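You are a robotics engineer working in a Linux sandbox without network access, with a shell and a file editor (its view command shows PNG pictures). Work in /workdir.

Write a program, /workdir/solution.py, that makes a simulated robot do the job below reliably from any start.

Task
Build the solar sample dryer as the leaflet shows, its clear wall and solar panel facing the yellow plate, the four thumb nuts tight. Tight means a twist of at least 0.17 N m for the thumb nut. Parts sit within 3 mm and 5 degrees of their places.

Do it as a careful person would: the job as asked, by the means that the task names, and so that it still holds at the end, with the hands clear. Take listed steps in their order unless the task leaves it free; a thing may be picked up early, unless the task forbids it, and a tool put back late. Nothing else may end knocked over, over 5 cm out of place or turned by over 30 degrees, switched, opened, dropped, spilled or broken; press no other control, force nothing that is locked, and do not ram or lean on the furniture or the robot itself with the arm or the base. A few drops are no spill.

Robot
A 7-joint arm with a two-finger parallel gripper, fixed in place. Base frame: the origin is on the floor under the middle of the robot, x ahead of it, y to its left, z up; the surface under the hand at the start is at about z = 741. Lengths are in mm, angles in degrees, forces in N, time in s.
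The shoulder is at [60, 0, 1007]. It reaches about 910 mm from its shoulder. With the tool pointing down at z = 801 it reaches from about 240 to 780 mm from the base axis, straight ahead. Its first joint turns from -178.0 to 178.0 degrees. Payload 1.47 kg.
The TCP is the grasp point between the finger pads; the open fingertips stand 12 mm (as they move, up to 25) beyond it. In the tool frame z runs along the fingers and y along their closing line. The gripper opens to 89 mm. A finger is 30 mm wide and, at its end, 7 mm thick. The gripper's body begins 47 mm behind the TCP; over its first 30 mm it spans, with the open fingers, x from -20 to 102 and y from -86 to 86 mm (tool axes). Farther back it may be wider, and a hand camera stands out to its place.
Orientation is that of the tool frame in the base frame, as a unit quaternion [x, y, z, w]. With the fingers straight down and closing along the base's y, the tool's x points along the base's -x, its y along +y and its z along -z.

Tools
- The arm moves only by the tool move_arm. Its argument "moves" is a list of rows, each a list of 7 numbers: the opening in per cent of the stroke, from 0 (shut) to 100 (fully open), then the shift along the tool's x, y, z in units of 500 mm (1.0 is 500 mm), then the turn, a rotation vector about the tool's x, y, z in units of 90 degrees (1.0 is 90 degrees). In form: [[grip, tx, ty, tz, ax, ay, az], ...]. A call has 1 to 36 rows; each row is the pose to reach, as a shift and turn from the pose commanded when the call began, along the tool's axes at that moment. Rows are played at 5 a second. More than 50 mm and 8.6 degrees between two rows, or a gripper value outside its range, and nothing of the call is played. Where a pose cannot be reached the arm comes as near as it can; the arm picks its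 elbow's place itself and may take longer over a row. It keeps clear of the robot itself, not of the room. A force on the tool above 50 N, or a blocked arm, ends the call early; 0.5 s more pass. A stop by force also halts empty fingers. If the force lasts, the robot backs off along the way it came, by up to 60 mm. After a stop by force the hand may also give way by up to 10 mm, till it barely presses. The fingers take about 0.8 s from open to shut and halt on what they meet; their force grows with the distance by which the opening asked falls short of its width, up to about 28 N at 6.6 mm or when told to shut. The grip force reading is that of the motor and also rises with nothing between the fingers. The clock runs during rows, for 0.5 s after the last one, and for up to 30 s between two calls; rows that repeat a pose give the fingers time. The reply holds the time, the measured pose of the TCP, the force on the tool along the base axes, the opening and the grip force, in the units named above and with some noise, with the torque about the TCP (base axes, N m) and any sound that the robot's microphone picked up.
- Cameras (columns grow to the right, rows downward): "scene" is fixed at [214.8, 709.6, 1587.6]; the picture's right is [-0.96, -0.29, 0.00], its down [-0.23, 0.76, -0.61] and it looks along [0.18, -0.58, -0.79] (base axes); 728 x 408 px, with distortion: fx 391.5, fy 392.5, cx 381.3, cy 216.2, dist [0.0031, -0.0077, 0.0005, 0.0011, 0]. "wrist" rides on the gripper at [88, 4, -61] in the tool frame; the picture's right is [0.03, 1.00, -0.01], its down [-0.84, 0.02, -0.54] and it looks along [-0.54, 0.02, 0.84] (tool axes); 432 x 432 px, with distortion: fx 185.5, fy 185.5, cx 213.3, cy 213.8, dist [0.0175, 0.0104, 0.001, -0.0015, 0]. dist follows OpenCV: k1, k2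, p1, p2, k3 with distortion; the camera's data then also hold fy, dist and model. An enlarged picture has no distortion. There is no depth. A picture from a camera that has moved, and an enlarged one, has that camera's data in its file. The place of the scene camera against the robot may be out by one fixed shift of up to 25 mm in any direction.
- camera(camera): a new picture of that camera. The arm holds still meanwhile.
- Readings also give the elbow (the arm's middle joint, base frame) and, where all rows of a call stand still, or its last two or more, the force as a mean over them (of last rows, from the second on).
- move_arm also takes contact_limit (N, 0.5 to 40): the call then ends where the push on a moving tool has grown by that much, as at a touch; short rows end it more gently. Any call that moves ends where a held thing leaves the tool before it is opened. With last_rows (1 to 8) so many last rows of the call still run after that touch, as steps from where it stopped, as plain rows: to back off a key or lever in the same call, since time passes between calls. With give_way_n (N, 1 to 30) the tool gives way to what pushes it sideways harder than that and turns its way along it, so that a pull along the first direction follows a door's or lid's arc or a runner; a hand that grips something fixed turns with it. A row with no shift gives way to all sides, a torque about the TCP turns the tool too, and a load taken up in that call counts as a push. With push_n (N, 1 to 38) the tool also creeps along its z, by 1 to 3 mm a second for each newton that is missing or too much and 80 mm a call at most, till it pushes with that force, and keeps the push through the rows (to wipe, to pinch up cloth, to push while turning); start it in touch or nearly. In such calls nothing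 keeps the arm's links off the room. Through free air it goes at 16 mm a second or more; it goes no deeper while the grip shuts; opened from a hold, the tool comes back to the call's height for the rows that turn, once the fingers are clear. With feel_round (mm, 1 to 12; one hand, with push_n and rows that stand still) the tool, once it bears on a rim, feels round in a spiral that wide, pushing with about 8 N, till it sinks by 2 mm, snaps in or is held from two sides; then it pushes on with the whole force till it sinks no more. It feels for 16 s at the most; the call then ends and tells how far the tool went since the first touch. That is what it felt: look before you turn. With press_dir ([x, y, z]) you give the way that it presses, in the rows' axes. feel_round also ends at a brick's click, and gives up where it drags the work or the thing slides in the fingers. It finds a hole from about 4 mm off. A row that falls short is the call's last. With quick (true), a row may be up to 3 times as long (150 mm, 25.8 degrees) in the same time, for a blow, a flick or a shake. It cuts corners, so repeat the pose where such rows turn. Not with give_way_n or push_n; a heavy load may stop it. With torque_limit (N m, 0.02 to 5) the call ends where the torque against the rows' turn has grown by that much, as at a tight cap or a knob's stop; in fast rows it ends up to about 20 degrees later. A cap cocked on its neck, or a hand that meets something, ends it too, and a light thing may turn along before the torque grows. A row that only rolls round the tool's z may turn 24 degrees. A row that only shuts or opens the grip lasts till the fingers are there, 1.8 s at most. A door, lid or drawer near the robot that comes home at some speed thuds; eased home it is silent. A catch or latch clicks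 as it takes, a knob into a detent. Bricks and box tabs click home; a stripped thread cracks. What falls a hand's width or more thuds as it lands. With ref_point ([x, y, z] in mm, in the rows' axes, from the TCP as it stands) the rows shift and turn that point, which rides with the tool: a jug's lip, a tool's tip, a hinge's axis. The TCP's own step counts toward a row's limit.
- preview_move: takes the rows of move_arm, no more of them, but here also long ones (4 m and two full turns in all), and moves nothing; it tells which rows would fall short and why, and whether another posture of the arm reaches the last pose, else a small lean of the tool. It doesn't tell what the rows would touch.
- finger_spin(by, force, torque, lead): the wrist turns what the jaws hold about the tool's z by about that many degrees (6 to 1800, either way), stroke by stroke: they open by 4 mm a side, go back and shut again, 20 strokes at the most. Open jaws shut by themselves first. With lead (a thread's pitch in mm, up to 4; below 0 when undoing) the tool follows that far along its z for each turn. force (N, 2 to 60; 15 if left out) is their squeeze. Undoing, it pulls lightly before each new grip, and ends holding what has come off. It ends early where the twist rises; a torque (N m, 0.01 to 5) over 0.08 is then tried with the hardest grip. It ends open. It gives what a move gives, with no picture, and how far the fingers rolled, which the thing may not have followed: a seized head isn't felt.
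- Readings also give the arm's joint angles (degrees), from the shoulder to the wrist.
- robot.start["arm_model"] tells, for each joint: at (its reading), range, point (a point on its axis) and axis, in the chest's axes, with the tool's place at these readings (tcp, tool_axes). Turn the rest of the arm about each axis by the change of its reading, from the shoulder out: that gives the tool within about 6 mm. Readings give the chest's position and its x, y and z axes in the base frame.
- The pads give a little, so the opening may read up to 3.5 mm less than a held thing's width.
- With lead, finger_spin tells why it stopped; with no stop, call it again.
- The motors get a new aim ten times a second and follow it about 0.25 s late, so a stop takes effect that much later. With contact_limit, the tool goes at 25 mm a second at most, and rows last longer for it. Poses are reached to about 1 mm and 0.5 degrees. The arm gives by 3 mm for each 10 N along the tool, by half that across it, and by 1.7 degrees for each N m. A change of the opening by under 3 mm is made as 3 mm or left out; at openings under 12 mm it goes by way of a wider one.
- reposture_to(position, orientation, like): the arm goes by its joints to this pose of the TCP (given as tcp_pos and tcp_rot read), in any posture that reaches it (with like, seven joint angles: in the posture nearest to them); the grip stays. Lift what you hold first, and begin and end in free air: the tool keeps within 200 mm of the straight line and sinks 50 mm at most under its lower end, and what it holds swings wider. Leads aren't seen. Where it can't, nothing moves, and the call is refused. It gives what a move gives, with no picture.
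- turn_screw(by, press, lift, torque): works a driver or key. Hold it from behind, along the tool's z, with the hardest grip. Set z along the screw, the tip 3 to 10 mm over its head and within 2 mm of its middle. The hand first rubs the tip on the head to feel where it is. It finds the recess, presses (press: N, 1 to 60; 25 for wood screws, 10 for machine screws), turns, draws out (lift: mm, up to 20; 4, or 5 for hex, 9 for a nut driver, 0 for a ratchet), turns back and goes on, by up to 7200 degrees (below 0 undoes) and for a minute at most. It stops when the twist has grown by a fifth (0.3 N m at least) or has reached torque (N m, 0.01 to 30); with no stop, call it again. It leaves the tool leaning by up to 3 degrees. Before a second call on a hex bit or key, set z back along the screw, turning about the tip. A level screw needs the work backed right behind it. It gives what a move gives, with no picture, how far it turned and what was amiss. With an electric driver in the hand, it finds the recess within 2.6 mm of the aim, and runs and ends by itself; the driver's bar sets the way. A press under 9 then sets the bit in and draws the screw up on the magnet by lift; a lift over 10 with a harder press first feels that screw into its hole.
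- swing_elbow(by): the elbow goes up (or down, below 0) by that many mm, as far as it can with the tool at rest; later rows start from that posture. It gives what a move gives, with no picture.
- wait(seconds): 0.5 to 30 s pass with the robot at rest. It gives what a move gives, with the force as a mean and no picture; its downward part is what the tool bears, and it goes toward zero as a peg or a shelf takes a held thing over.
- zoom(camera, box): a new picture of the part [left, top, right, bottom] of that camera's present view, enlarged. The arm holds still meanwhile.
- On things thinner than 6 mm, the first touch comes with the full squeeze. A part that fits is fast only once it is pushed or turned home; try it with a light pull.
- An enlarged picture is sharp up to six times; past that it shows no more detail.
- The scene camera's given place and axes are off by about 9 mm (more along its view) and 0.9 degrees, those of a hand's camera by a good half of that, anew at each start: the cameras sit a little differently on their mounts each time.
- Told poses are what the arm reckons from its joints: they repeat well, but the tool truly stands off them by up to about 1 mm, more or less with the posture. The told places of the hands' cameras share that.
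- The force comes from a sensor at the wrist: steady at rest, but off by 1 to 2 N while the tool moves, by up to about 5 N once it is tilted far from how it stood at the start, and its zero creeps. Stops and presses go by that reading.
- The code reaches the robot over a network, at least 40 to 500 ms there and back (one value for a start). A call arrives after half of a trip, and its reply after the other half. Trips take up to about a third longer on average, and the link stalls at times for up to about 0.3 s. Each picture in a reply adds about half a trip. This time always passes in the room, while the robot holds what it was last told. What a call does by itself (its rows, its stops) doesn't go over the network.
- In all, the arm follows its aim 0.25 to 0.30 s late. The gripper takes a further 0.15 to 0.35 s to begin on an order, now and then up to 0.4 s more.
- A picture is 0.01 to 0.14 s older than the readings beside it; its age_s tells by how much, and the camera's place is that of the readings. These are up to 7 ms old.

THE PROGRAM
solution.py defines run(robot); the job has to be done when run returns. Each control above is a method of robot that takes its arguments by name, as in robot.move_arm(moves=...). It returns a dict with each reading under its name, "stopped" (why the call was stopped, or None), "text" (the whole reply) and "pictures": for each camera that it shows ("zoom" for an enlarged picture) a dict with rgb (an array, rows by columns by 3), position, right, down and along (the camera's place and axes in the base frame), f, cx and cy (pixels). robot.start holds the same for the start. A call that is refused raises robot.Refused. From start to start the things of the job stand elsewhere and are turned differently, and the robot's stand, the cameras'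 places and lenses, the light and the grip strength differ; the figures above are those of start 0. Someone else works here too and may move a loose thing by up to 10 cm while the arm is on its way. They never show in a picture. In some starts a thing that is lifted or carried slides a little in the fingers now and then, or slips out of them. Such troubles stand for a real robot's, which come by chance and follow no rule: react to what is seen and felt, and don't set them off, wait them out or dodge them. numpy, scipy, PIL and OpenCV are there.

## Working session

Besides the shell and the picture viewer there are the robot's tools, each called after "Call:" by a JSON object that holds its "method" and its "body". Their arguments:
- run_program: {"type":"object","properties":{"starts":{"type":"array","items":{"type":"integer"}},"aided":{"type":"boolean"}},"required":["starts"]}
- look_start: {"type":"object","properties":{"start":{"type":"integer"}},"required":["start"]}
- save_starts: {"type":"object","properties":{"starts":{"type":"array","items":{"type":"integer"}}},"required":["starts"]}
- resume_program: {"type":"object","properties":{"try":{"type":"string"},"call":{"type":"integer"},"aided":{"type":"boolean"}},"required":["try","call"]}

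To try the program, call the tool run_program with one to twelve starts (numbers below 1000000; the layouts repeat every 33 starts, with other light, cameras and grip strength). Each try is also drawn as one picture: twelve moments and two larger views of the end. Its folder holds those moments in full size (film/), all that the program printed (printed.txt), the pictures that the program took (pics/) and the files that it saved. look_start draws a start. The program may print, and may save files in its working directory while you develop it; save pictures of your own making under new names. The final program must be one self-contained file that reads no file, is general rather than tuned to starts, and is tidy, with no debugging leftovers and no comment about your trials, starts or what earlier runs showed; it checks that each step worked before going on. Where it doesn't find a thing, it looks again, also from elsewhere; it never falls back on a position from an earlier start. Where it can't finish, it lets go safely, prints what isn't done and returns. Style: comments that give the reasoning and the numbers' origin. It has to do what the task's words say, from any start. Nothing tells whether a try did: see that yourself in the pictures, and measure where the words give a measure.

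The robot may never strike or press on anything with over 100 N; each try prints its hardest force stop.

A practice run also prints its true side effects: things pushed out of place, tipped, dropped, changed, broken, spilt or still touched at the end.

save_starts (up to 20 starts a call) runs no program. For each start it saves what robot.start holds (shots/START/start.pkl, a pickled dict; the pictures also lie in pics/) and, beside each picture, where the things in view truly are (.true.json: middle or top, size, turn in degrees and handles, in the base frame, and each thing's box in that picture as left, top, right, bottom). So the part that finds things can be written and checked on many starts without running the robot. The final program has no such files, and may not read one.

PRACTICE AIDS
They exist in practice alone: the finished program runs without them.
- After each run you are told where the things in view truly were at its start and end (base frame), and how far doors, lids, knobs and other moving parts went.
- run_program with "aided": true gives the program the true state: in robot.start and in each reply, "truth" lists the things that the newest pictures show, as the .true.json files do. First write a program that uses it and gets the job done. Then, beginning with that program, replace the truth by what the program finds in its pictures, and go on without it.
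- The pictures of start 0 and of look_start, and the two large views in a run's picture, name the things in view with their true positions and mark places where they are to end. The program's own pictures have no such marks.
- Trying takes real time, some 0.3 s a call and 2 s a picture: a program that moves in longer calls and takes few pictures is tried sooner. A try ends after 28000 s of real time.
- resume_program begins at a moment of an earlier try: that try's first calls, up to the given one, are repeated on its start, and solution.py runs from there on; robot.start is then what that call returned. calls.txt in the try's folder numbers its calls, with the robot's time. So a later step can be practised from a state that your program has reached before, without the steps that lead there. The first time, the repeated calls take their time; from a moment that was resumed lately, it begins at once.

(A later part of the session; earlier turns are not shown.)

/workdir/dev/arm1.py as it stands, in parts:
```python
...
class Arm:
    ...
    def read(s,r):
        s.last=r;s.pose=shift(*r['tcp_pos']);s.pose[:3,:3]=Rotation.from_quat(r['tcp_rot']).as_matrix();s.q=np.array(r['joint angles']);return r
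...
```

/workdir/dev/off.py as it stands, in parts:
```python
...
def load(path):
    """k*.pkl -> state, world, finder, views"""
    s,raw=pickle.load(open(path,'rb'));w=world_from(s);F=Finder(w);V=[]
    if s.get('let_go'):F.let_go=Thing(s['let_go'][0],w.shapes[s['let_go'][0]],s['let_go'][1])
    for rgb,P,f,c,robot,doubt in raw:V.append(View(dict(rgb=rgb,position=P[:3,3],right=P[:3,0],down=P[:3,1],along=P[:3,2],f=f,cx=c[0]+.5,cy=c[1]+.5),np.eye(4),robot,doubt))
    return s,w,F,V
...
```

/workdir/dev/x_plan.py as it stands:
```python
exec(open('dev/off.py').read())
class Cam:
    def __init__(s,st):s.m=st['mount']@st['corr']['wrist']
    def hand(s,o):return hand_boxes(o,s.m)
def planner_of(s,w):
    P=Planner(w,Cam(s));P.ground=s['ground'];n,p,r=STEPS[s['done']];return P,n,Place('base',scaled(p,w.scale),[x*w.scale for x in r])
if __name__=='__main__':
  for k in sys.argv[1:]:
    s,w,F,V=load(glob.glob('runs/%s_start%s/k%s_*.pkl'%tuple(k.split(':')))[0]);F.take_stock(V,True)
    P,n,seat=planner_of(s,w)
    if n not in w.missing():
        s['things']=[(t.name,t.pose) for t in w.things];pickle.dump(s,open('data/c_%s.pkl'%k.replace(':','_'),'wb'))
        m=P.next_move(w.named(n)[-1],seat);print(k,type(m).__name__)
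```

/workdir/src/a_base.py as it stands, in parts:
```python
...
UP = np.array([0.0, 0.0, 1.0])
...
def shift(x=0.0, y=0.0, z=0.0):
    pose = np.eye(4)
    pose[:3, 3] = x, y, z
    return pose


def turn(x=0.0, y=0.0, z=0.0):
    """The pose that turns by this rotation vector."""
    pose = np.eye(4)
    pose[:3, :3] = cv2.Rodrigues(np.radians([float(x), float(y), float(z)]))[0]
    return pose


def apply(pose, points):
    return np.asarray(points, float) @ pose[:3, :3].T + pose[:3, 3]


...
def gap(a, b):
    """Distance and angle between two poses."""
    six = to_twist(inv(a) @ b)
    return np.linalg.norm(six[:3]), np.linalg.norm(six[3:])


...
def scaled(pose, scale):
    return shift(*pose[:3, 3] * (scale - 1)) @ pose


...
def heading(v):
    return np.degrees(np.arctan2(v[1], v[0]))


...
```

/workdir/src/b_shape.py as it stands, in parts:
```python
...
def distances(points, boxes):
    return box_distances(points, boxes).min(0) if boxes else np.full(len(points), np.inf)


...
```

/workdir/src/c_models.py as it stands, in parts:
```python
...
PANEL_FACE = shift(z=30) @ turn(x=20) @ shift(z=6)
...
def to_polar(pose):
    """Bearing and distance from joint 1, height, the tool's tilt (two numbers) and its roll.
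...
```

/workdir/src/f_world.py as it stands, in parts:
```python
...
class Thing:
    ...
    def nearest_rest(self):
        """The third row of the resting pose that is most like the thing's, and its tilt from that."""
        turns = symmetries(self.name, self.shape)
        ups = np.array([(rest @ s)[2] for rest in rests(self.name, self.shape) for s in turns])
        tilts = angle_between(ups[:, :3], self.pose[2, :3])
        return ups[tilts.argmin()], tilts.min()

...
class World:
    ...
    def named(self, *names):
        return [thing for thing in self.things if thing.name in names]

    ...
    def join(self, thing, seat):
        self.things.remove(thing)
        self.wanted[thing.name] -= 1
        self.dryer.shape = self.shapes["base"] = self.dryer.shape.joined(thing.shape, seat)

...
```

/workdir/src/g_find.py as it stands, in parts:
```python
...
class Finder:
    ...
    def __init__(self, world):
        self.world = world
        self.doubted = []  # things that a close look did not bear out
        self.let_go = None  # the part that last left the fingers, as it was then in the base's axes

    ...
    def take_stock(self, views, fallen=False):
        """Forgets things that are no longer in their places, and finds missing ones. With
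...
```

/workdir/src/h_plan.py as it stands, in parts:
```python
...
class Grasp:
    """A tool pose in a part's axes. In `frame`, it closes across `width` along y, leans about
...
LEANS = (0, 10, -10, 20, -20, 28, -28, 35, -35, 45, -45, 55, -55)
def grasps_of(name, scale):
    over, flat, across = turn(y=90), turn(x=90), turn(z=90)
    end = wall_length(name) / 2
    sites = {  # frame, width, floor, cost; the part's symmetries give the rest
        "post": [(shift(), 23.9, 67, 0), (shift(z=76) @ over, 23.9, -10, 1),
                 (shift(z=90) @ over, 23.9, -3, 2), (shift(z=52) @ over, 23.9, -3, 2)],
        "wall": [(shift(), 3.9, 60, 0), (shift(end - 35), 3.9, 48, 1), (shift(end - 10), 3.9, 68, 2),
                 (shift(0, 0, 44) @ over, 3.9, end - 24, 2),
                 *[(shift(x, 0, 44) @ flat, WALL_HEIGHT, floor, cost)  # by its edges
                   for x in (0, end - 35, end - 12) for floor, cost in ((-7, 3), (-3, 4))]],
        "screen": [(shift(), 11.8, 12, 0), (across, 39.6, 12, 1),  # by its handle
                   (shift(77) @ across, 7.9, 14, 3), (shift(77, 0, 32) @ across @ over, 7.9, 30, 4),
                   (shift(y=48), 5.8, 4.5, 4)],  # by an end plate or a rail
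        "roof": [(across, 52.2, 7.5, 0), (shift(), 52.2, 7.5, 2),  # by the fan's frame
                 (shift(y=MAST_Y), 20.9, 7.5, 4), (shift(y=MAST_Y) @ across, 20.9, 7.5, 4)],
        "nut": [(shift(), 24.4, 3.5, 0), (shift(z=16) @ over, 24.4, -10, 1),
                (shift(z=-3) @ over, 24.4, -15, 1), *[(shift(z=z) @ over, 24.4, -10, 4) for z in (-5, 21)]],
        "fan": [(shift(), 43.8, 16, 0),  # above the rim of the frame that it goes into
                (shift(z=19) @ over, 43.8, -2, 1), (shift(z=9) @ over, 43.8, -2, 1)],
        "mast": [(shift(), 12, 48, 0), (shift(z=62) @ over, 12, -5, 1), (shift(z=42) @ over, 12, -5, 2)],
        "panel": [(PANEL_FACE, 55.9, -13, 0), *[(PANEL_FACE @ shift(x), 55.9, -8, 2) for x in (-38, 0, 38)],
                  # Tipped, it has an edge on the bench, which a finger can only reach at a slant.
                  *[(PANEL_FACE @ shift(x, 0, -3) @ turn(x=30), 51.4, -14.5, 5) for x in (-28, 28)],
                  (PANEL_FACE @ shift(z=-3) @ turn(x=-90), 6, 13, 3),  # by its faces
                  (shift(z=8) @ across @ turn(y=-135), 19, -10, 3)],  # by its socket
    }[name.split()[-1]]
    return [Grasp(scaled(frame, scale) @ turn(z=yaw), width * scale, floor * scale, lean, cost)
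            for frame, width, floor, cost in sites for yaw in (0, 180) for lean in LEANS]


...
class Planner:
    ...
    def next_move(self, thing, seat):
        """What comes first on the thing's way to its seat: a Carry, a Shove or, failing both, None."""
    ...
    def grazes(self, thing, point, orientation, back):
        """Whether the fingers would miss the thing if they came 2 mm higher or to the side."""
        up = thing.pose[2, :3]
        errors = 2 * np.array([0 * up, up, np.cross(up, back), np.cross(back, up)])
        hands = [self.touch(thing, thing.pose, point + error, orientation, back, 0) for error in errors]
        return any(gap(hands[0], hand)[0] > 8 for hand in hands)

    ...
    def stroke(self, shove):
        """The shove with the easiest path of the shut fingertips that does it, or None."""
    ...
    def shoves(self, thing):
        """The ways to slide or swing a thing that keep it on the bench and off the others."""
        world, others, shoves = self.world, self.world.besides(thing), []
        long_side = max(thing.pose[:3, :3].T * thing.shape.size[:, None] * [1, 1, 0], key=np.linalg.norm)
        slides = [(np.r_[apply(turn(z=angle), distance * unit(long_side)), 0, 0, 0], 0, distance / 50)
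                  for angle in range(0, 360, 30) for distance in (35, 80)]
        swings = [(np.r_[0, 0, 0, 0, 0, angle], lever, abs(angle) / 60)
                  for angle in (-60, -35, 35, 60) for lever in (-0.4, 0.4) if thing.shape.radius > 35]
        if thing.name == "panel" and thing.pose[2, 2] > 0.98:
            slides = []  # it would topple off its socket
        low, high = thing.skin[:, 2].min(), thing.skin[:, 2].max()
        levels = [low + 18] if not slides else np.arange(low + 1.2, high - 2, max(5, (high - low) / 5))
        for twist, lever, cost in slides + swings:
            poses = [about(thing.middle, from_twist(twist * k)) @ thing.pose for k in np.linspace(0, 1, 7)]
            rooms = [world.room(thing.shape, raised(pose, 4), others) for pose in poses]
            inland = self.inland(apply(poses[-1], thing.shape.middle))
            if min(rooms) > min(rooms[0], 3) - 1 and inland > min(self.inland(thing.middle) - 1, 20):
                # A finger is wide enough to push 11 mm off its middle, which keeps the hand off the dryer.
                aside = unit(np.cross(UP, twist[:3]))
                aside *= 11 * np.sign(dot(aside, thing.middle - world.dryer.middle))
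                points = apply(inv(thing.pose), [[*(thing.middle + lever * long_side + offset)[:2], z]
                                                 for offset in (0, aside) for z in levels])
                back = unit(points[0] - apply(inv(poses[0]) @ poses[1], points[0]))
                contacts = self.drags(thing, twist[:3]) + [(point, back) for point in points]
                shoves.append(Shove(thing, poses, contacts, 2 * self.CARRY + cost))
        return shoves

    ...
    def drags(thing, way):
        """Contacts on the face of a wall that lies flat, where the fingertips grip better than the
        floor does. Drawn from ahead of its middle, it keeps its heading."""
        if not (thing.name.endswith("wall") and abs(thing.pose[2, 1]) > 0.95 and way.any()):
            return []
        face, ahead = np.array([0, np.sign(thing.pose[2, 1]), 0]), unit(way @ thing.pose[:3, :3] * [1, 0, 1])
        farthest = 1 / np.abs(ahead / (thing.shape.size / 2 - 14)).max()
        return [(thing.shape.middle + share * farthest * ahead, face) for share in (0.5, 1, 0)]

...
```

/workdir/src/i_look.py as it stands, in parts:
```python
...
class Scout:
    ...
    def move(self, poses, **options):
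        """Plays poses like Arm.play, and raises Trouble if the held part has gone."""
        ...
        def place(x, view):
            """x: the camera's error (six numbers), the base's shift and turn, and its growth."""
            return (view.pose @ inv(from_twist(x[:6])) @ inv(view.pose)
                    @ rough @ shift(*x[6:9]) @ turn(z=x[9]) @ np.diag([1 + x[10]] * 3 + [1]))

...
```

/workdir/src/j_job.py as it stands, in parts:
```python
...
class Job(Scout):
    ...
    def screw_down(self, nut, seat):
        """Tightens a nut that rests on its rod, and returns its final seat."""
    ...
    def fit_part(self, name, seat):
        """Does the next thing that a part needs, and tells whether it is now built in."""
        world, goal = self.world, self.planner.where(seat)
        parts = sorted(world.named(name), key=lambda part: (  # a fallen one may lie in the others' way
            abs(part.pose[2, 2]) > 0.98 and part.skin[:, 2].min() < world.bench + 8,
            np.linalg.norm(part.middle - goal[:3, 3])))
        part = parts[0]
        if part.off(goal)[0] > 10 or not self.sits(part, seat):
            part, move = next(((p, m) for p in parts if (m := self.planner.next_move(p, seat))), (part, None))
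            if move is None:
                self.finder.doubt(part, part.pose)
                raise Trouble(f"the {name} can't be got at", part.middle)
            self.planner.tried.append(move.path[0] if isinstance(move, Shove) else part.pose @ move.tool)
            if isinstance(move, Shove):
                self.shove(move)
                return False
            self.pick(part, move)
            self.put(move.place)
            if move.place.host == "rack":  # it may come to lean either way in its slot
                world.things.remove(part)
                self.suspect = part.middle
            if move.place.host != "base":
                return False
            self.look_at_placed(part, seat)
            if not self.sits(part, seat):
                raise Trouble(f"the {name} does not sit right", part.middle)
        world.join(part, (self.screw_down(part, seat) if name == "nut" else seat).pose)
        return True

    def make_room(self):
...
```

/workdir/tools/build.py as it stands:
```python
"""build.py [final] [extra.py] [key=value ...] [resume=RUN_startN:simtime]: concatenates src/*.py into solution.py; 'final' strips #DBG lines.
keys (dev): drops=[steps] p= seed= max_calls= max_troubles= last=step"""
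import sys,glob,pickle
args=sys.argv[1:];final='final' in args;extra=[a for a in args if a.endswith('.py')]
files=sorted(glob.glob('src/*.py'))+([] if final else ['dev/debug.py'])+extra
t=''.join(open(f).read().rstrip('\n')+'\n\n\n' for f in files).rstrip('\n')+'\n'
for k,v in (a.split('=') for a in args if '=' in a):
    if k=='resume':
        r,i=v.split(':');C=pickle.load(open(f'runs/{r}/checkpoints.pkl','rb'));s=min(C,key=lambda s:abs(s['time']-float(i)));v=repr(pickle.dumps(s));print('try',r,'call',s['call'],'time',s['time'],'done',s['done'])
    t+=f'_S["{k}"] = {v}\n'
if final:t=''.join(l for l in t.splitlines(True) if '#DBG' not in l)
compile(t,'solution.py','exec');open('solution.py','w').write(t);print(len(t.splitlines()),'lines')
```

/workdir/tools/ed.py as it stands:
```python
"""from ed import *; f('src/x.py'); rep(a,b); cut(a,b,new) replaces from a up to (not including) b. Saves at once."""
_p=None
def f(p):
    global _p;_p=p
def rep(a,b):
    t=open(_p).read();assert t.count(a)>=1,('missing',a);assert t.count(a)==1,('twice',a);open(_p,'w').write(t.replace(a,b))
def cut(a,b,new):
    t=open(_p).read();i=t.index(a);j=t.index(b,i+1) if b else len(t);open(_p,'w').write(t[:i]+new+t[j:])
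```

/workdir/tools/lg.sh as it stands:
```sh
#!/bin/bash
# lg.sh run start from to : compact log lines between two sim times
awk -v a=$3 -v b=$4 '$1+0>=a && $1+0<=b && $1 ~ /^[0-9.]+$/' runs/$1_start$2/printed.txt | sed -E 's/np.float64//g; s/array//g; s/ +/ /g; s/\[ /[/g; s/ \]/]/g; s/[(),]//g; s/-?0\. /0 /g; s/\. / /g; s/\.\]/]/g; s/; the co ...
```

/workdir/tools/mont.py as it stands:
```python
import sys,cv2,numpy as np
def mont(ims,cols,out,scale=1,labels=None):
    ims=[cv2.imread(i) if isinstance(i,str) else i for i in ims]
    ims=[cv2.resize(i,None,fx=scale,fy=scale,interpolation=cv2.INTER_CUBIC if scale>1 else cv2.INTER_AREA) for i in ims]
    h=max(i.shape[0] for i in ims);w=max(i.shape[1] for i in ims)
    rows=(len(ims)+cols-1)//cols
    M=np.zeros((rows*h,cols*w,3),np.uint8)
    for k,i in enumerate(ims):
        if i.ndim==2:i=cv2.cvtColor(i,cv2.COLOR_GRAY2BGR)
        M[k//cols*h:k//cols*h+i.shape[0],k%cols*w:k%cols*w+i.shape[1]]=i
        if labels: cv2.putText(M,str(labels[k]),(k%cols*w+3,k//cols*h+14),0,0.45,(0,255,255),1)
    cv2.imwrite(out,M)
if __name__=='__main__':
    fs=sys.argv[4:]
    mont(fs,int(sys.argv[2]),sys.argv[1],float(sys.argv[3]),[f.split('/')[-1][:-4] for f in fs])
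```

```bash
cd /workdir && cp -r src bak/src_ctx11 && PYTHONPATH=tools python - <<'E'
from ed import *
f('src/h_plan.py')
rep('''        """Whether the fingers would miss the thing if they came 2 mm higher or to the side."""''',
    '''        """Whether the fingers would miss the thing, if only when they came 2 mm higher or to the side."""''')
rep('''        return any(gap(hands[0], hand)[0] > 8 for hand in hands)''',
    '''        return any(gap(hands[0], hand)[0] > 8 or distances(apply(hand, self.fingers), thing.boxes).min() > 0.2
                   for hand in hands)''')
rep('''    sites = {  # frame, width, floor, cost; the part's symmetries give the rest''',
    '''    sites = {  # frame, width, floor, cost and perhaps a least lean; the part's symmetries give the rest''')
rep('''                  # Tipped, it has an edge on the bench, which a finger can only reach at a slant.
                  *[(PANEL_FACE @ shift(x, 0, -3) @ turn(x=30), 51.4, -14.5, 5) for x in (-28, 28)],''',
    '''                  # Tipped, it has an edge on the bench. A finger can only reach that at a slant,
                  # and keeps it from rolling only with a corner of its pad.
                  *[(PANEL_FACE @ shift(x, 0, -3) @ turn(x=30), 51.4, -14.5, 5, 20) for x in (-28, 28)],''')
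rep('''    return [Grasp(scaled(frame, scale) @ turn(z=yaw), width * scale, floor * scale, lean, cost)
            for frame, width, floor, cost in sites for yaw in (0, 180) for lean in LEANS]''',
    '''    return [Grasp(scaled(frame, scale) @ turn(z=yaw), width * scale, floor * scale, lean,
                  cost + 10 * (abs(lean) < sum(least_lean)))
            for frame, width, floor, cost, *least_lean in sites for yaw in (0, 180) for lean in LEANS]''')
f('src/j_job.py')
rep('''            if move.place.host == "rack":  # it may come to lean either way in its slot
                world.things.remove(part)
                self.suspect = part.middle
            if move.place.host != "base":
                return False
''','''            if move.place.host != "base":
                if part.nearest_rest()[1] > 6:  # let go on its edge, it leans over or sinks down
                    world.things.remove(part)
                    self.suspect = part.middle
                return False
''')
E
awk 'length>110 && !/#DBG/ {print FILENAME": "FNR}' src/*.py; sed -n 1,60p dev/t_rec2.py
```

```text
"""t_rec2.py case numbers | all part nparts: iterate the planner with toy physics for settling."""
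import sys;I=sys.argv[1:];sys.argv=['a']
exec(open('dev/drops.py').read().split("log=lambda")[0]);exec("D="+open('dev/t_rec.py').read().split("if __name__=='__main__':\n  C")[0].split("\nD=")[1])
L=[];log=lambda *a:L.append(a);ok=tot=0
for i in (range(int(I[1]),len(D),int(I[2])) if I[0]=='all' else map(int,I)):
    w,p,t,seat=case(i);t0=time.time();s='';d='r%.0f tilt %.0f'%(bearing_of(t.middle)[1],angle_between(t.pose[:3,2],UP))
    for _ in range(9):
        m=p.next_move(t,seat)
        if m is None:s+=' NONE';break
        if isinstance(m,Shove):s+='R' if m.cost==3 else 's';m.thing.pose=fall(w,m.thing,raised(m.poses[-1],1),0*UP);s+='N'*(m.thing is not t)
        else:
            s+='c'
            if m.place.host=='base':ok+=1;break
            t.pose=p.where(m.place) if m.place.host else fall(w,t,p.where(m.place),0*UP)
    else:s+=' LOOP'
    tot+=1
    if I[0]!='all' or set(s)!={'c'} or time.time()-t0>20:print(i,t.name,d,s,'%.0fs'%(time.time()-t0),flush=True)
print(ok,tot)
```

```bash
cd /workdir; (OMP_NUM_THREADS=1 OPENBLAS_NUM_THREADS=1 python dev/t_rec2.py all 0 2 > /tmp/r0.txt 2>&1 & OMP_NUM_THREADS=1 OPENBLAS_NUM_THREADS=1 python dev/t_rec2.py all 1 2 > /tmp/r1.txt 2>&1; wait); cat /tmp/r0.txt /tmp/r1.txt
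```

```text
Still running in the background as job /tmp/bash_jobs.1000/88628404ef36 (pid 3476).
```

```bash
cd /workdir && R=runs/047_start265; python tools/mont.py v/p265.png 2 0.6 $(ls $R/d*_round.jpg | tail -2); cat /tmp/r0.txt /tmp/r1.txt
```

```text
8 black wall r570 tilt 106 ssccc 8s
54 fan r627 tilt 180 scc 48s
68 black wall r551 tilt 90 scc 25s
70 louvred wall r673 tilt 24 sc 35s
72 louvred wall r631 tilt 53 sssssssss LOOP 297s
98 black wall r597 tilt 90 sssssscc 23s
100 louvred wall r569 tilt 98 sccc 10s
104 screen r342 tilt 180 sssssssss LOOP 7s
11 louvred wall r494 tilt 24 scc 84s
19 clear wall r367 tilt 121 scc 26s
69 black wall r748 tilt 104 s NONE 1s
73 louvred wall r651 tilt 90 sssssssss LOOP 41s
99 black wall r552 tilt 90 sssssssss LOOP 58s
101 louvred wall r636 tilt 28 scc 227s
109 clear wall r707 tilt 90 scc 11s
```

View /workdir/v/p265.png

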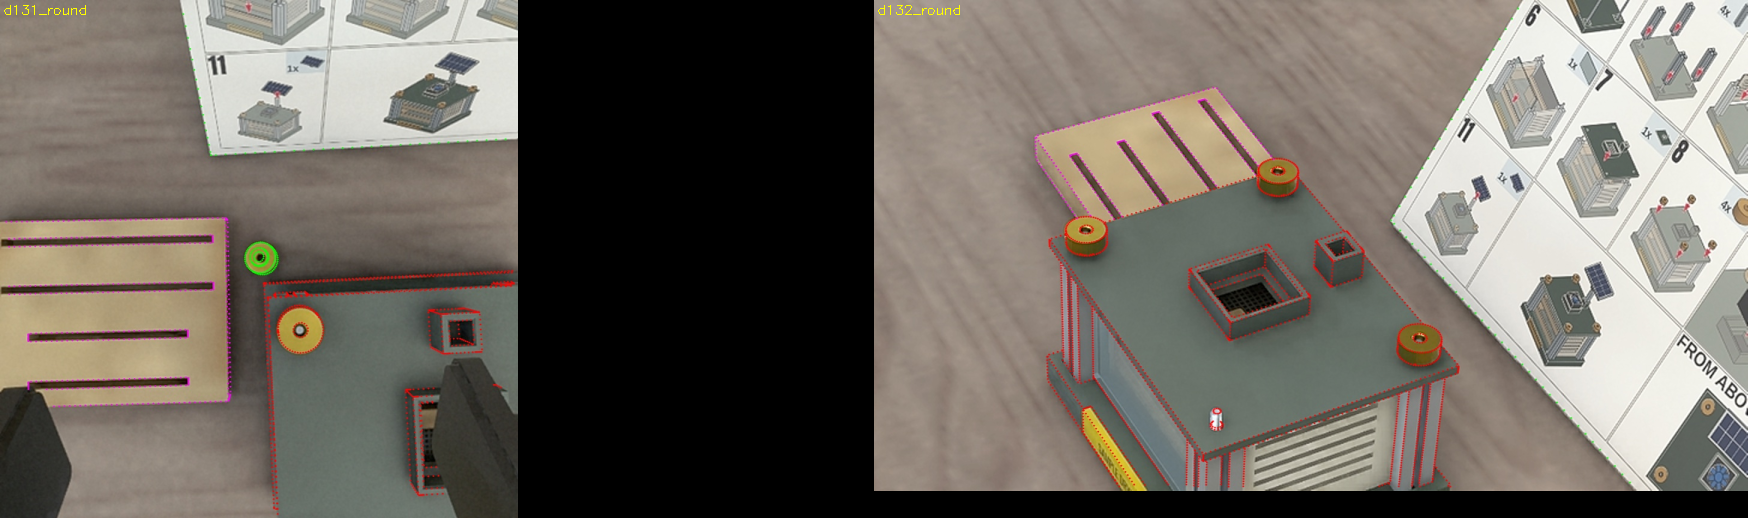

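```bash
cd /workdir && cat > /tmp/x265.py <<'E'
__name__='x'
exec(open('dev/x_plan.py').read())
_d=Planner.drags
def drags(thing,way):
    if thing.name=='nut' and abs(thing.pose[2,2])>.95 and way.any():
        return [(thing.shape.middle, np.sign(thing.pose[2,2])*UP)]
    return _d(thing,way)
Planner.drags=staticmethod(drags)
s,w,F,V=load(glob.glob('runs/047_start265/k07_*.pkl')[0])
P,n,seat=planner_of(s,w)
F.take_stock(V,False)
t=w.named('nut')[0]
sh=P.shoves(t)
for k,x in enumerate(sh):
    m=P.stroke(x)
    tw=(x.poses[-1]-x.poses[0])[:3,3].round()
    if m is None: print(k+1,tw,None);continue
    print(k+1,tw,m.back.round(1),m.setback,'tip z',(apply(m.path[1],P.fingers)[:,2].min()-w.bench).round(1),to_polar(m.path[1]).round())
print(type(P.next_move(t,seat)))
E
timeout 560 python /tmp/x265.py | cut -c1-200
```

```text
   0.0 found nut [(array([393., 313., 859.]), 0, array([0.85, 0.21]))]
1 [-25.  25.   0.] [0. 0. 1.] 0 tip z 123.9 [ 43. 457. 891.  -0.   0.  -2.]
2 [-56.  57.   0.] [0. 0. 1.] 0 tip z 123.9 [ 43. 457. 891.  -0.   0.  -2.]
3 [-34.   9.   0.] [0. 0. 1.] 0 tip z 123.9 [ 43. 457. 891.  -0.   0. -32.]
4 [-77.  21.   0.] [0. 0. 1.] 0 tip z 123.9 [ 43. 457. 891.  -0.   0. -32.]
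5 [-34.  -9.   0.] [0. 0. 1.] 0 tip z 123.9 [ 43. 457. 891.  -0.  -0.  28.]
6 [-77. -20.   0.] [0. 0. 1.] 0 tip z 123.9 [ 43. 457. 891.  -0.  -0.  28.]
7 [-25. -25.   0.] [0. 0. 1.] 0 tip z 123.9 [ 43. 457. 891.  -0.   0.  -2.]
8 [-57. -56.   0.] [0. 0. 1.] 0 tip z 123.9 [ 43. 457. 891.  -0.   0.  -2.]
9 [ -9. -34.   0.] [0. 0. 1.] 0 tip z 123.9 [ 43. 457. 891.  -0.   0. -32.]
10 [-21. -77.   0.] [0. 0. 1.] 0 tip z 123.9 [ 43. 457. 891.  -0.   0. -32.]
11 [  9. -34.   0.] [0. 0. 1.] 0 tip z 123.9 [ 43. 457. 891.  -0.  -0.  28.]
12 [ 20. -77.   0.] [0. 0. 1.] 0 tip z 123.9 [ 43. 457. 891.  -0.  -0.  28.]
13 [ 25. -25.   0.] [0. 0. 1.] 0 tip z 123.9 [ 43. 457. 891.  -0.   0.  -2.]
14 [ 56. -57.   0.] [0. 0. 1.] 0 tip z 123.9 [ 43. 457. 891.  -0.   0.  -2.]
15 [34. -9.  0.] [0. 0. 1.] 0 tip z 123.9 [ 43. 457. 891.  -0.   0. -32.]
16 [ 77. -21.   0.] [0. 0. 1.] 0 tip z 123.9 [ 43. 457. 891.  -0.   0. -32.]
17 [34.  9.  0.] [0. 0. 1.] 0 tip z 123.9 [ 43. 457. 891.  -0.  -0.  28.]
18 [77. 20.  0.] [0. 0. 1.] 0 tip z 123.9 [ 43. 457. 891.  -0.  -0.  28.]
19 [25. 25.  0.] [0. 0. 1.] 0 tip z 123.9 [ 43. 457. 891.  -0.   0.  -2.]
20 [57. 56.  0.] [0. 0. 1.] 0 tip z 123.9 [ 43. 457. 891.  -0.   0.  -2.]
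21 [ 9. 34.  0.] [0. 0. 1.] 0 tip z 123.9 [ 43. 457. 891.  -0.   0. -32.]
22 [21. 77.  0.] [0. 0. 1.] 0 tip z 123.9 [ 43. 457. 891.  -0.   0. -32.]
23 [-9. 34.  0.] [0. 0. 1.] 0 tip z 123.9 [ 43. 457. 891.  -0.  -0.  28.]
24 [-20.  77.   0.] [0. 0. 1.] 0 tip z 123.9 [ 43. 457. 891.  -0.  -0.  28.]
   0.0 plan nut [(0, 0, np.float64(0.2), array([ 43., 457., 881.,   0.,  -0.,  -2.])), (25, 0, np.float64(0.1), array([ 24., 489., 887.,   0.,  -0.,   9.]))]
<class 'x.Carry'>
```

```bash
cd /workdir && PYTHONPATH=tools python - <<'E'
from ed import *
f('src/j_job.py')
rep('''        world.join(part, (self.screw_down(part, seat) if name == "nut" else seat).pose)
''','''        world.join(part, (self.screw_down(part, seat) if name == "nut" else seat).pose)
        self.finder.let_go = None
''')
f('src/g_find.py')
rep('''        self.let_go = None  # the part that last left the fingers, as it was then in the base's axes''',
'''        self.let_go = None  # the loose part that last left the fingers, as it was then in the base's axes''')
E
sed -i 's/^F.take_stock(V,False)/F.let_go=None;F.take_stock(V,True)/' /tmp/x265.py; timeout 560 python /tmp/x265.py | cut -c1-200; cat /tmp/r0.txt /tmp/r1.txt
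```

```text
   0.0 found nut [(array([493., 440., 748.]), 180, array([0.68, 4.11]))]
1 [ 21. -28.   0.] None
2 [ 32. -13.   0.] [-0. -0. -1.] 0 tip z 9.9 [ 47. 617. 779. -30.  -1. -21.]
3 [ 74. -31.   0.] None
4 [35.  5.  0.] [-0. -0. -1.] 0 tip z 11.6 [ 46. 619. 780.  -7.  -4. -52.]
5 [79. 10.  0.] [-0. -0. -1.] 0 tip z 9.0 [ 46. 617. 779. -22.  -0. -51.]
6 [28. 21.  0.] [-0. -0. -1.] 0 tip z 10.7 [ 46. 617. 780. -15.  -0. -81.]
   0.0 plan nut [(4, 76, np.float64(2.2), array([ 45., 646., 770., -35.,  -4., -83.])), (70, 76, np.float64(4.1), array([ 74., 495., 768., -53., -14., 104.])), (70, 35, np.float64(3.2), array([ 70., 4
<class 'x.Shove'>
8 black wall r570 tilt 106 ssccc 8s
54 fan r627 tilt 180 scc 48s
68 black wall r551 tilt 90 scc 25s
70 louvred wall r673 tilt 24 sc 35s
72 louvred wall r631 tilt 53 sssssssss LOOP 297s
98 black wall r597 tilt 90 sssssscc 23s
100 louvred wall r569 tilt 98 sccc 10s
104 screen r342 tilt 180 sssssssss LOOP 7s
112 nut r542 tilt 0 sc 84s
132 louvred wall r670 tilt 105  NONE 0s
138 clear wall r689 tilt 106 s NONE 5s
11 louvred wall r494 tilt 24 scc 84s
19 clear wall r367 tilt 121 scc 26s
69 black wall r748 tilt 104 s NONE 1s
73 louvred wall r651 tilt 90 sssssssss LOOP 41s
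99 black wall r552 tilt 90 sssssssss LOOP 58s
101 louvred wall r636 tilt 28 scc 227s
109 clear wall r707 tilt 90 scc 11s
147 mast r607 tilt 90 sc 14s
163 louvred wall r407 tilt 90 sccc 18s
193 louvred wall r477 tilt 90 ssc 64s
```

```bash
cd /workdir && sleep 120; tail -3 /tmp/r0.txt /tmp/r1.txt; rm -rf /tmp/old && mkdir /tmp/old && cp -r bak/src_ctx11 /tmp/old/src && ln -s /workdir/dev /workdir/tools /workdir/data /workdir/runs /workdir/shots /tmp/old/ && cd /tmp/old && OMP_NUM_THREADS=1 timeout 440 python dev/t_rec2.py 69 132 138 73 99 72
```

```text
69 black wall r748 tilt 104 s NONE 2s
132 louvred wall r670 tilt 105  NONE 1s
138 clear wall r689 tilt 106 s NONE 6s
73 louvred wall r651 tilt 90 sssssssss LOOP 49s
99 black wall r552 tilt 90 sssssssss LOOP 79stail: option used in invalid context -- 3
```

```bash
cd /workdir && cat /tmp/r0.txt /tmp/r1.txt; ps aux | grep t_rec2 | head
```

```text
8 black wall r570 tilt 106 ssccc 8s
54 fan r627 tilt 180 scc 48s
68 black wall r551 tilt 90 scc 25s
70 louvred wall r673 tilt 24 sc 35s
72 louvred wall r631 tilt 53 sssssssss LOOP 297s
98 black wall r597 tilt 90 sssssscc 23s
100 louvred wall r569 tilt 98 sccc 10s
104 screen r342 tilt 180 sssssssss LOOP 7s
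112 nut r542 tilt 0 sc 84s
132 louvred wall r670 tilt 105  NONE 0s
138 clear wall r689 tilt 106 s NONE 5s
224 screen r571 tilt 173 sssssssss LOOP 22s
248 black wall r695 tilt 25 sc 9s
252 louvred wall r628 tilt 35 sssNsscc 145s
256 screen r470 tilt 180 sssssssss LOOP 19s
258 clear wall r592 tilt 91 scc 7s
278 louvred wall r553 tilt 72 scccc 31s
280 louvred wall r463 tilt 90 sccc 21s
308 louvred wall r476 tilt 24 sc 127s
11 louvred wall r494 tilt 24 scc 84s
19 clear wall r367 tilt 121 scc 26s
69 black wall r748 tilt 104 s NONE 1s
73 louvred wall r651 tilt 90 sssssssss LOOP 41s
99 black wall r552 tilt 90 sssssssss LOOP 58s
101 louvred wall r636 tilt 28 scc 227s
109 clear wall r707 tilt 90 scc 11s
147 mast r607 tilt 90 sc 14s
163 louvred wall r407 tilt 90 sccc 18s
193 louvred wall r477 tilt 90 ssc 64s
219 black wall r687 tilt 43 sccc 17s
237 mast r709 tilt 90 c 27s
239 panel r748 tilt 160 scc 8s
253 louvred wall r558 tilt 112 sNsssss NONE 51s
259 clear wall r583 tilt 90 scc 7s
263 nut r440 tilt 0 sc 296s
281 louvred wall r644 tilt 90 ssccc 50s
agent     3598  0.0  0.0   4320  2692 ?        S    22:24   0:00 grep t_rec2
```

```bash
cd /workdir && kill -- -$(cat /tmp/bash_jobs.1000/88628404ef36/pid); PYTHONPATH=tools python - <<'E'
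from ed import *
f('src/h_plan.py')
rep('''                contacts = self.drags(thing, twist[:3]) + [(point, back) for point in points]
''','''                pushes, drags = [(point, back) for point in points], self.drags(thing, twist[:3])
                contacts = pushes + drags if thing.name == "nut" else drags + pushes  # the surer kind first
''')
rep('''        """Contacts on the face of a wall that lies flat, where the fingertips grip better than the
        floor does. Drawn from ahead of its middle, it keeps its heading."""
''','''        """Contacts on top of a nut or wall that lies flat, where the fingertips grip better than the
        floor does. Drawn from ahead of its middle, a wall keeps its heading."""
        if thing.name == "nut" and abs(thing.pose[2, 2]) > 0.95 and way.any():
            return [(thing.shape.middle, np.sign(thing.pose[2, 2]) * UP)]
''')
E
awk 'length>110 && !/#DBG/ {print FILENAME": "FNR}' src/*.py; python tools/build.py resume=047_start265:1631.7 max_calls=500 max_troubles=6
```

```text
try 047_start265 call 622 time 1631.7 done 14
2562 lines
```

Call:
{"method": "resume_program", "body": {"try": "047_start265", "call": 622, "aided": true}}

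```text
start 265: the program ran to its end; ended at 2246 s after 200 calls; force stops 0; side effects: none; picture: runs/049_start265/film.png
truly, at the start (base frame, mm): dryer base middle [493.0, 299.0, 802.0], turned -45.0 degrees; grooved post middle [380.0, 151.0, 786.0], turned 140.0 degrees; grooved post middle [463.0, 106.0, 786.0], turned -150.0 degrees; grooved post middle [619.0, 199.0, 786.0], turned 27.0 degrees; grooved post middle [420.0, 77.0, 786.0], turned -44.0 degrees; louvred wall middle [354.0, 460.0, 787.0], turned -47.0 degrees; louvred wall middle [379.0, 483.0, 787.0], turned -47.0 degrees; clear wall middle [403.0, 506.0, 787.0], turned -47.0 degrees; black wall middle [428.0, 530.0, 787.0], turned -47.0 degrees; drying screen middle [247.0, 341.0, 759.0], turned -35.0 degrees; drying screen middle [122.0, 504.0, 759.0], turned -136.0 degrees; dryer roof middle [592.0, 1.0, 754.0], turned 138.0 degrees; dryer fan middle [773.0, 186.0, 755.0], turned 40.0 degrees; square mast middle [772.0, -67.0, 782.0], turned -47.0 degrees; solar panel middle [780.0, 72.0, 763.0], turned -92.0 degrees; thumb nut middle [351.0, 380.0, 748.0], turned -112.0 degrees
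truly, at the end (base frame, mm): dryer base middle [493.0, 298.0, 802.0], turned -45.0 degrees; grooved post middle [393.0, 313.0, 802.0], turned -135.0 degrees; grooved post middle [592.0, 285.0, 802.0], turned 45.0 degrees; grooved post middle [505.0, 199.0, 802.0], turned 45.0 degrees; louvred wall middle [549.0, 242.0, 804.0], turned 45.0 degrees; clear wall middle [450.0, 256.0, 804.0], turned 135.0 degrees; drying screen middle [493.0, 300.0, 780.0], turned -45.0 degrees; drying screen middle [493.0, 299.0, 816.0], turned 135.0 degrees; dryer roof middle [493.0, 299.0, 859.0], turned -46.0 degrees; dryer fan middle [493.0, 299.0, 866.0], turned 44.0 degrees; square mast middle [534.0, 338.0, 888.0], turned 44.0 degrees; solar panel middle [533.0, 338.0, 928.0], turned -46.0 degrees; thumb nut middle [505.0, 198.0, 859.0], turned -132.0 degrees; thumb nut middle [480.0, 398.0, 859.0], turned 133.0 degrees; thumb nut middle [393.0, 312.0, 859.0], turned 112.0 degrees; thumb nut middle [592.0, 284.0, 859.0], turned 132.0 degrees
```

```bash
cd /workdir; sh tools/lg.sh 049 265 0 1900 170 | head -50; python tools/build.py final && cp solution.py bak/final_v4.py && rm -rf bak/src_v4 && cp -r src bak/src_v4; awk 'length>110' solution.py | wc -l; grep -nE "DBG|_S\b|_S\[|log\(|show\(|pickle|truth|open\(" solution.py; python -m pyflakes solution.py 2>&1 | head
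```

```text
1631.9 STEP nut
1631.9 plan nut [5 76 2.8 [44 642 770 -32 -13 -68] 70 76 4.1 [74 495 768 -53 -14 104] 70 35 3.2 [70 486 769 44 8 -80] 7 35 2.3 [22 495 884 42 -17 68]]
1661.9 look nut [0.2 -0.2 0 0 0 3.8] [0.76]
1667.6 look nut [0 0 0 0 0 -3.8] [0.75 0.81]
1682.0 pressing [-0.3 -0.2 4.4]
1684.2 shoved nut [-1.6 0.9 3.7] None
1697.8 keep 1 round
1697.8 found nut [[526 435 748] 180 [0.66 5]]
1697.8 reposture [24.9 -10.4 25.5 133.8 10 23.8 -7.1]
1720.1 plan nut [0 88 4.4 [45 637 770 -45 -1 91] 124 88 5.3 [75 495 774 -44 -11 -75] 124 35 3.2 [70 486 769 44 8 -80] 13 35 2.3 [22 495 883 42 -17 68]]
1730.2 look nut [-0.2 0.1 0 0 0 -0] [0.73]
1733.9 look nut [-0.1 -0.1 0 0 0 0] [0.71 0.71]
1742.5 width 21.2 22.97 [0.48 0.47 -0.35]
1758.0 hold [-0.3 0.1 0 0 0.6 -0] 0.68 0.68 [-0.3 0 0.6]
1761.2 down [-0.1 -0.2 0 -0.1 -0.1 -0] [0.2 0.5 -0.1]
1766.2 reposture [61.3 43.4 37.1 99 -58.5 88.7 -26.8]
1771.9 plan nut [0 35 3.2 [70 486 769 44 8 -80] 24 35 2.3 [22 495 883 42 -17 68]]
1778.7 look nut [0.1 0.2 0.1 0.1 -1.6 0] [0.76]
1784.3 look nut [0.2 0 0.2 0 1.4 -0] [0.73 0.7]
1789.2 width 21.2 22.97 [1.09 -0.02 1.45]
1799.6 host [-0.4 -0.2 -0.2 0] [0.71 1.1]
1802.0 hold [0.3 0.1 0.6 0 0.2 0] 0.53 0.47 [-4.4 5.7 6.6]
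1802.0 pin [-0.27 -0.3 0.02 -0.11 0.17 -0] 0.37
1805.7 down [-0.1 0.2 1.2 0 0 0.1] [0.8 -0.4 -0.2]
1805.7 host [-0.2 -0.1 0.2 0.1] [0.74 0.82]
1808.1 hold [0 0 0.4 0 -0.2 -0] 0.73 0.68 [-1.1 1.5 0.3]
1815.2 host [0.7 0.3 0.2 -0.2] [0.79 0.79]
1815.2 align [0.12 -0.34 0.57] 0.72
1815.2 placed 0.82 0.83 [0.57 0.19]
1815.2 sits nut [-0.7 -0.2 0 0.1 0 -0] 0.72 0.13
1887.1 spin None 1100.0 [-0.09 0.07 -0.01] []
2441 lines
0
545:        return np.log(self.rgb.astype(np.float32) + 40)
563:        layers = (125 * (self.tones.mean(2) - np.log(40)),
python3.13: No module named pyflakes
```

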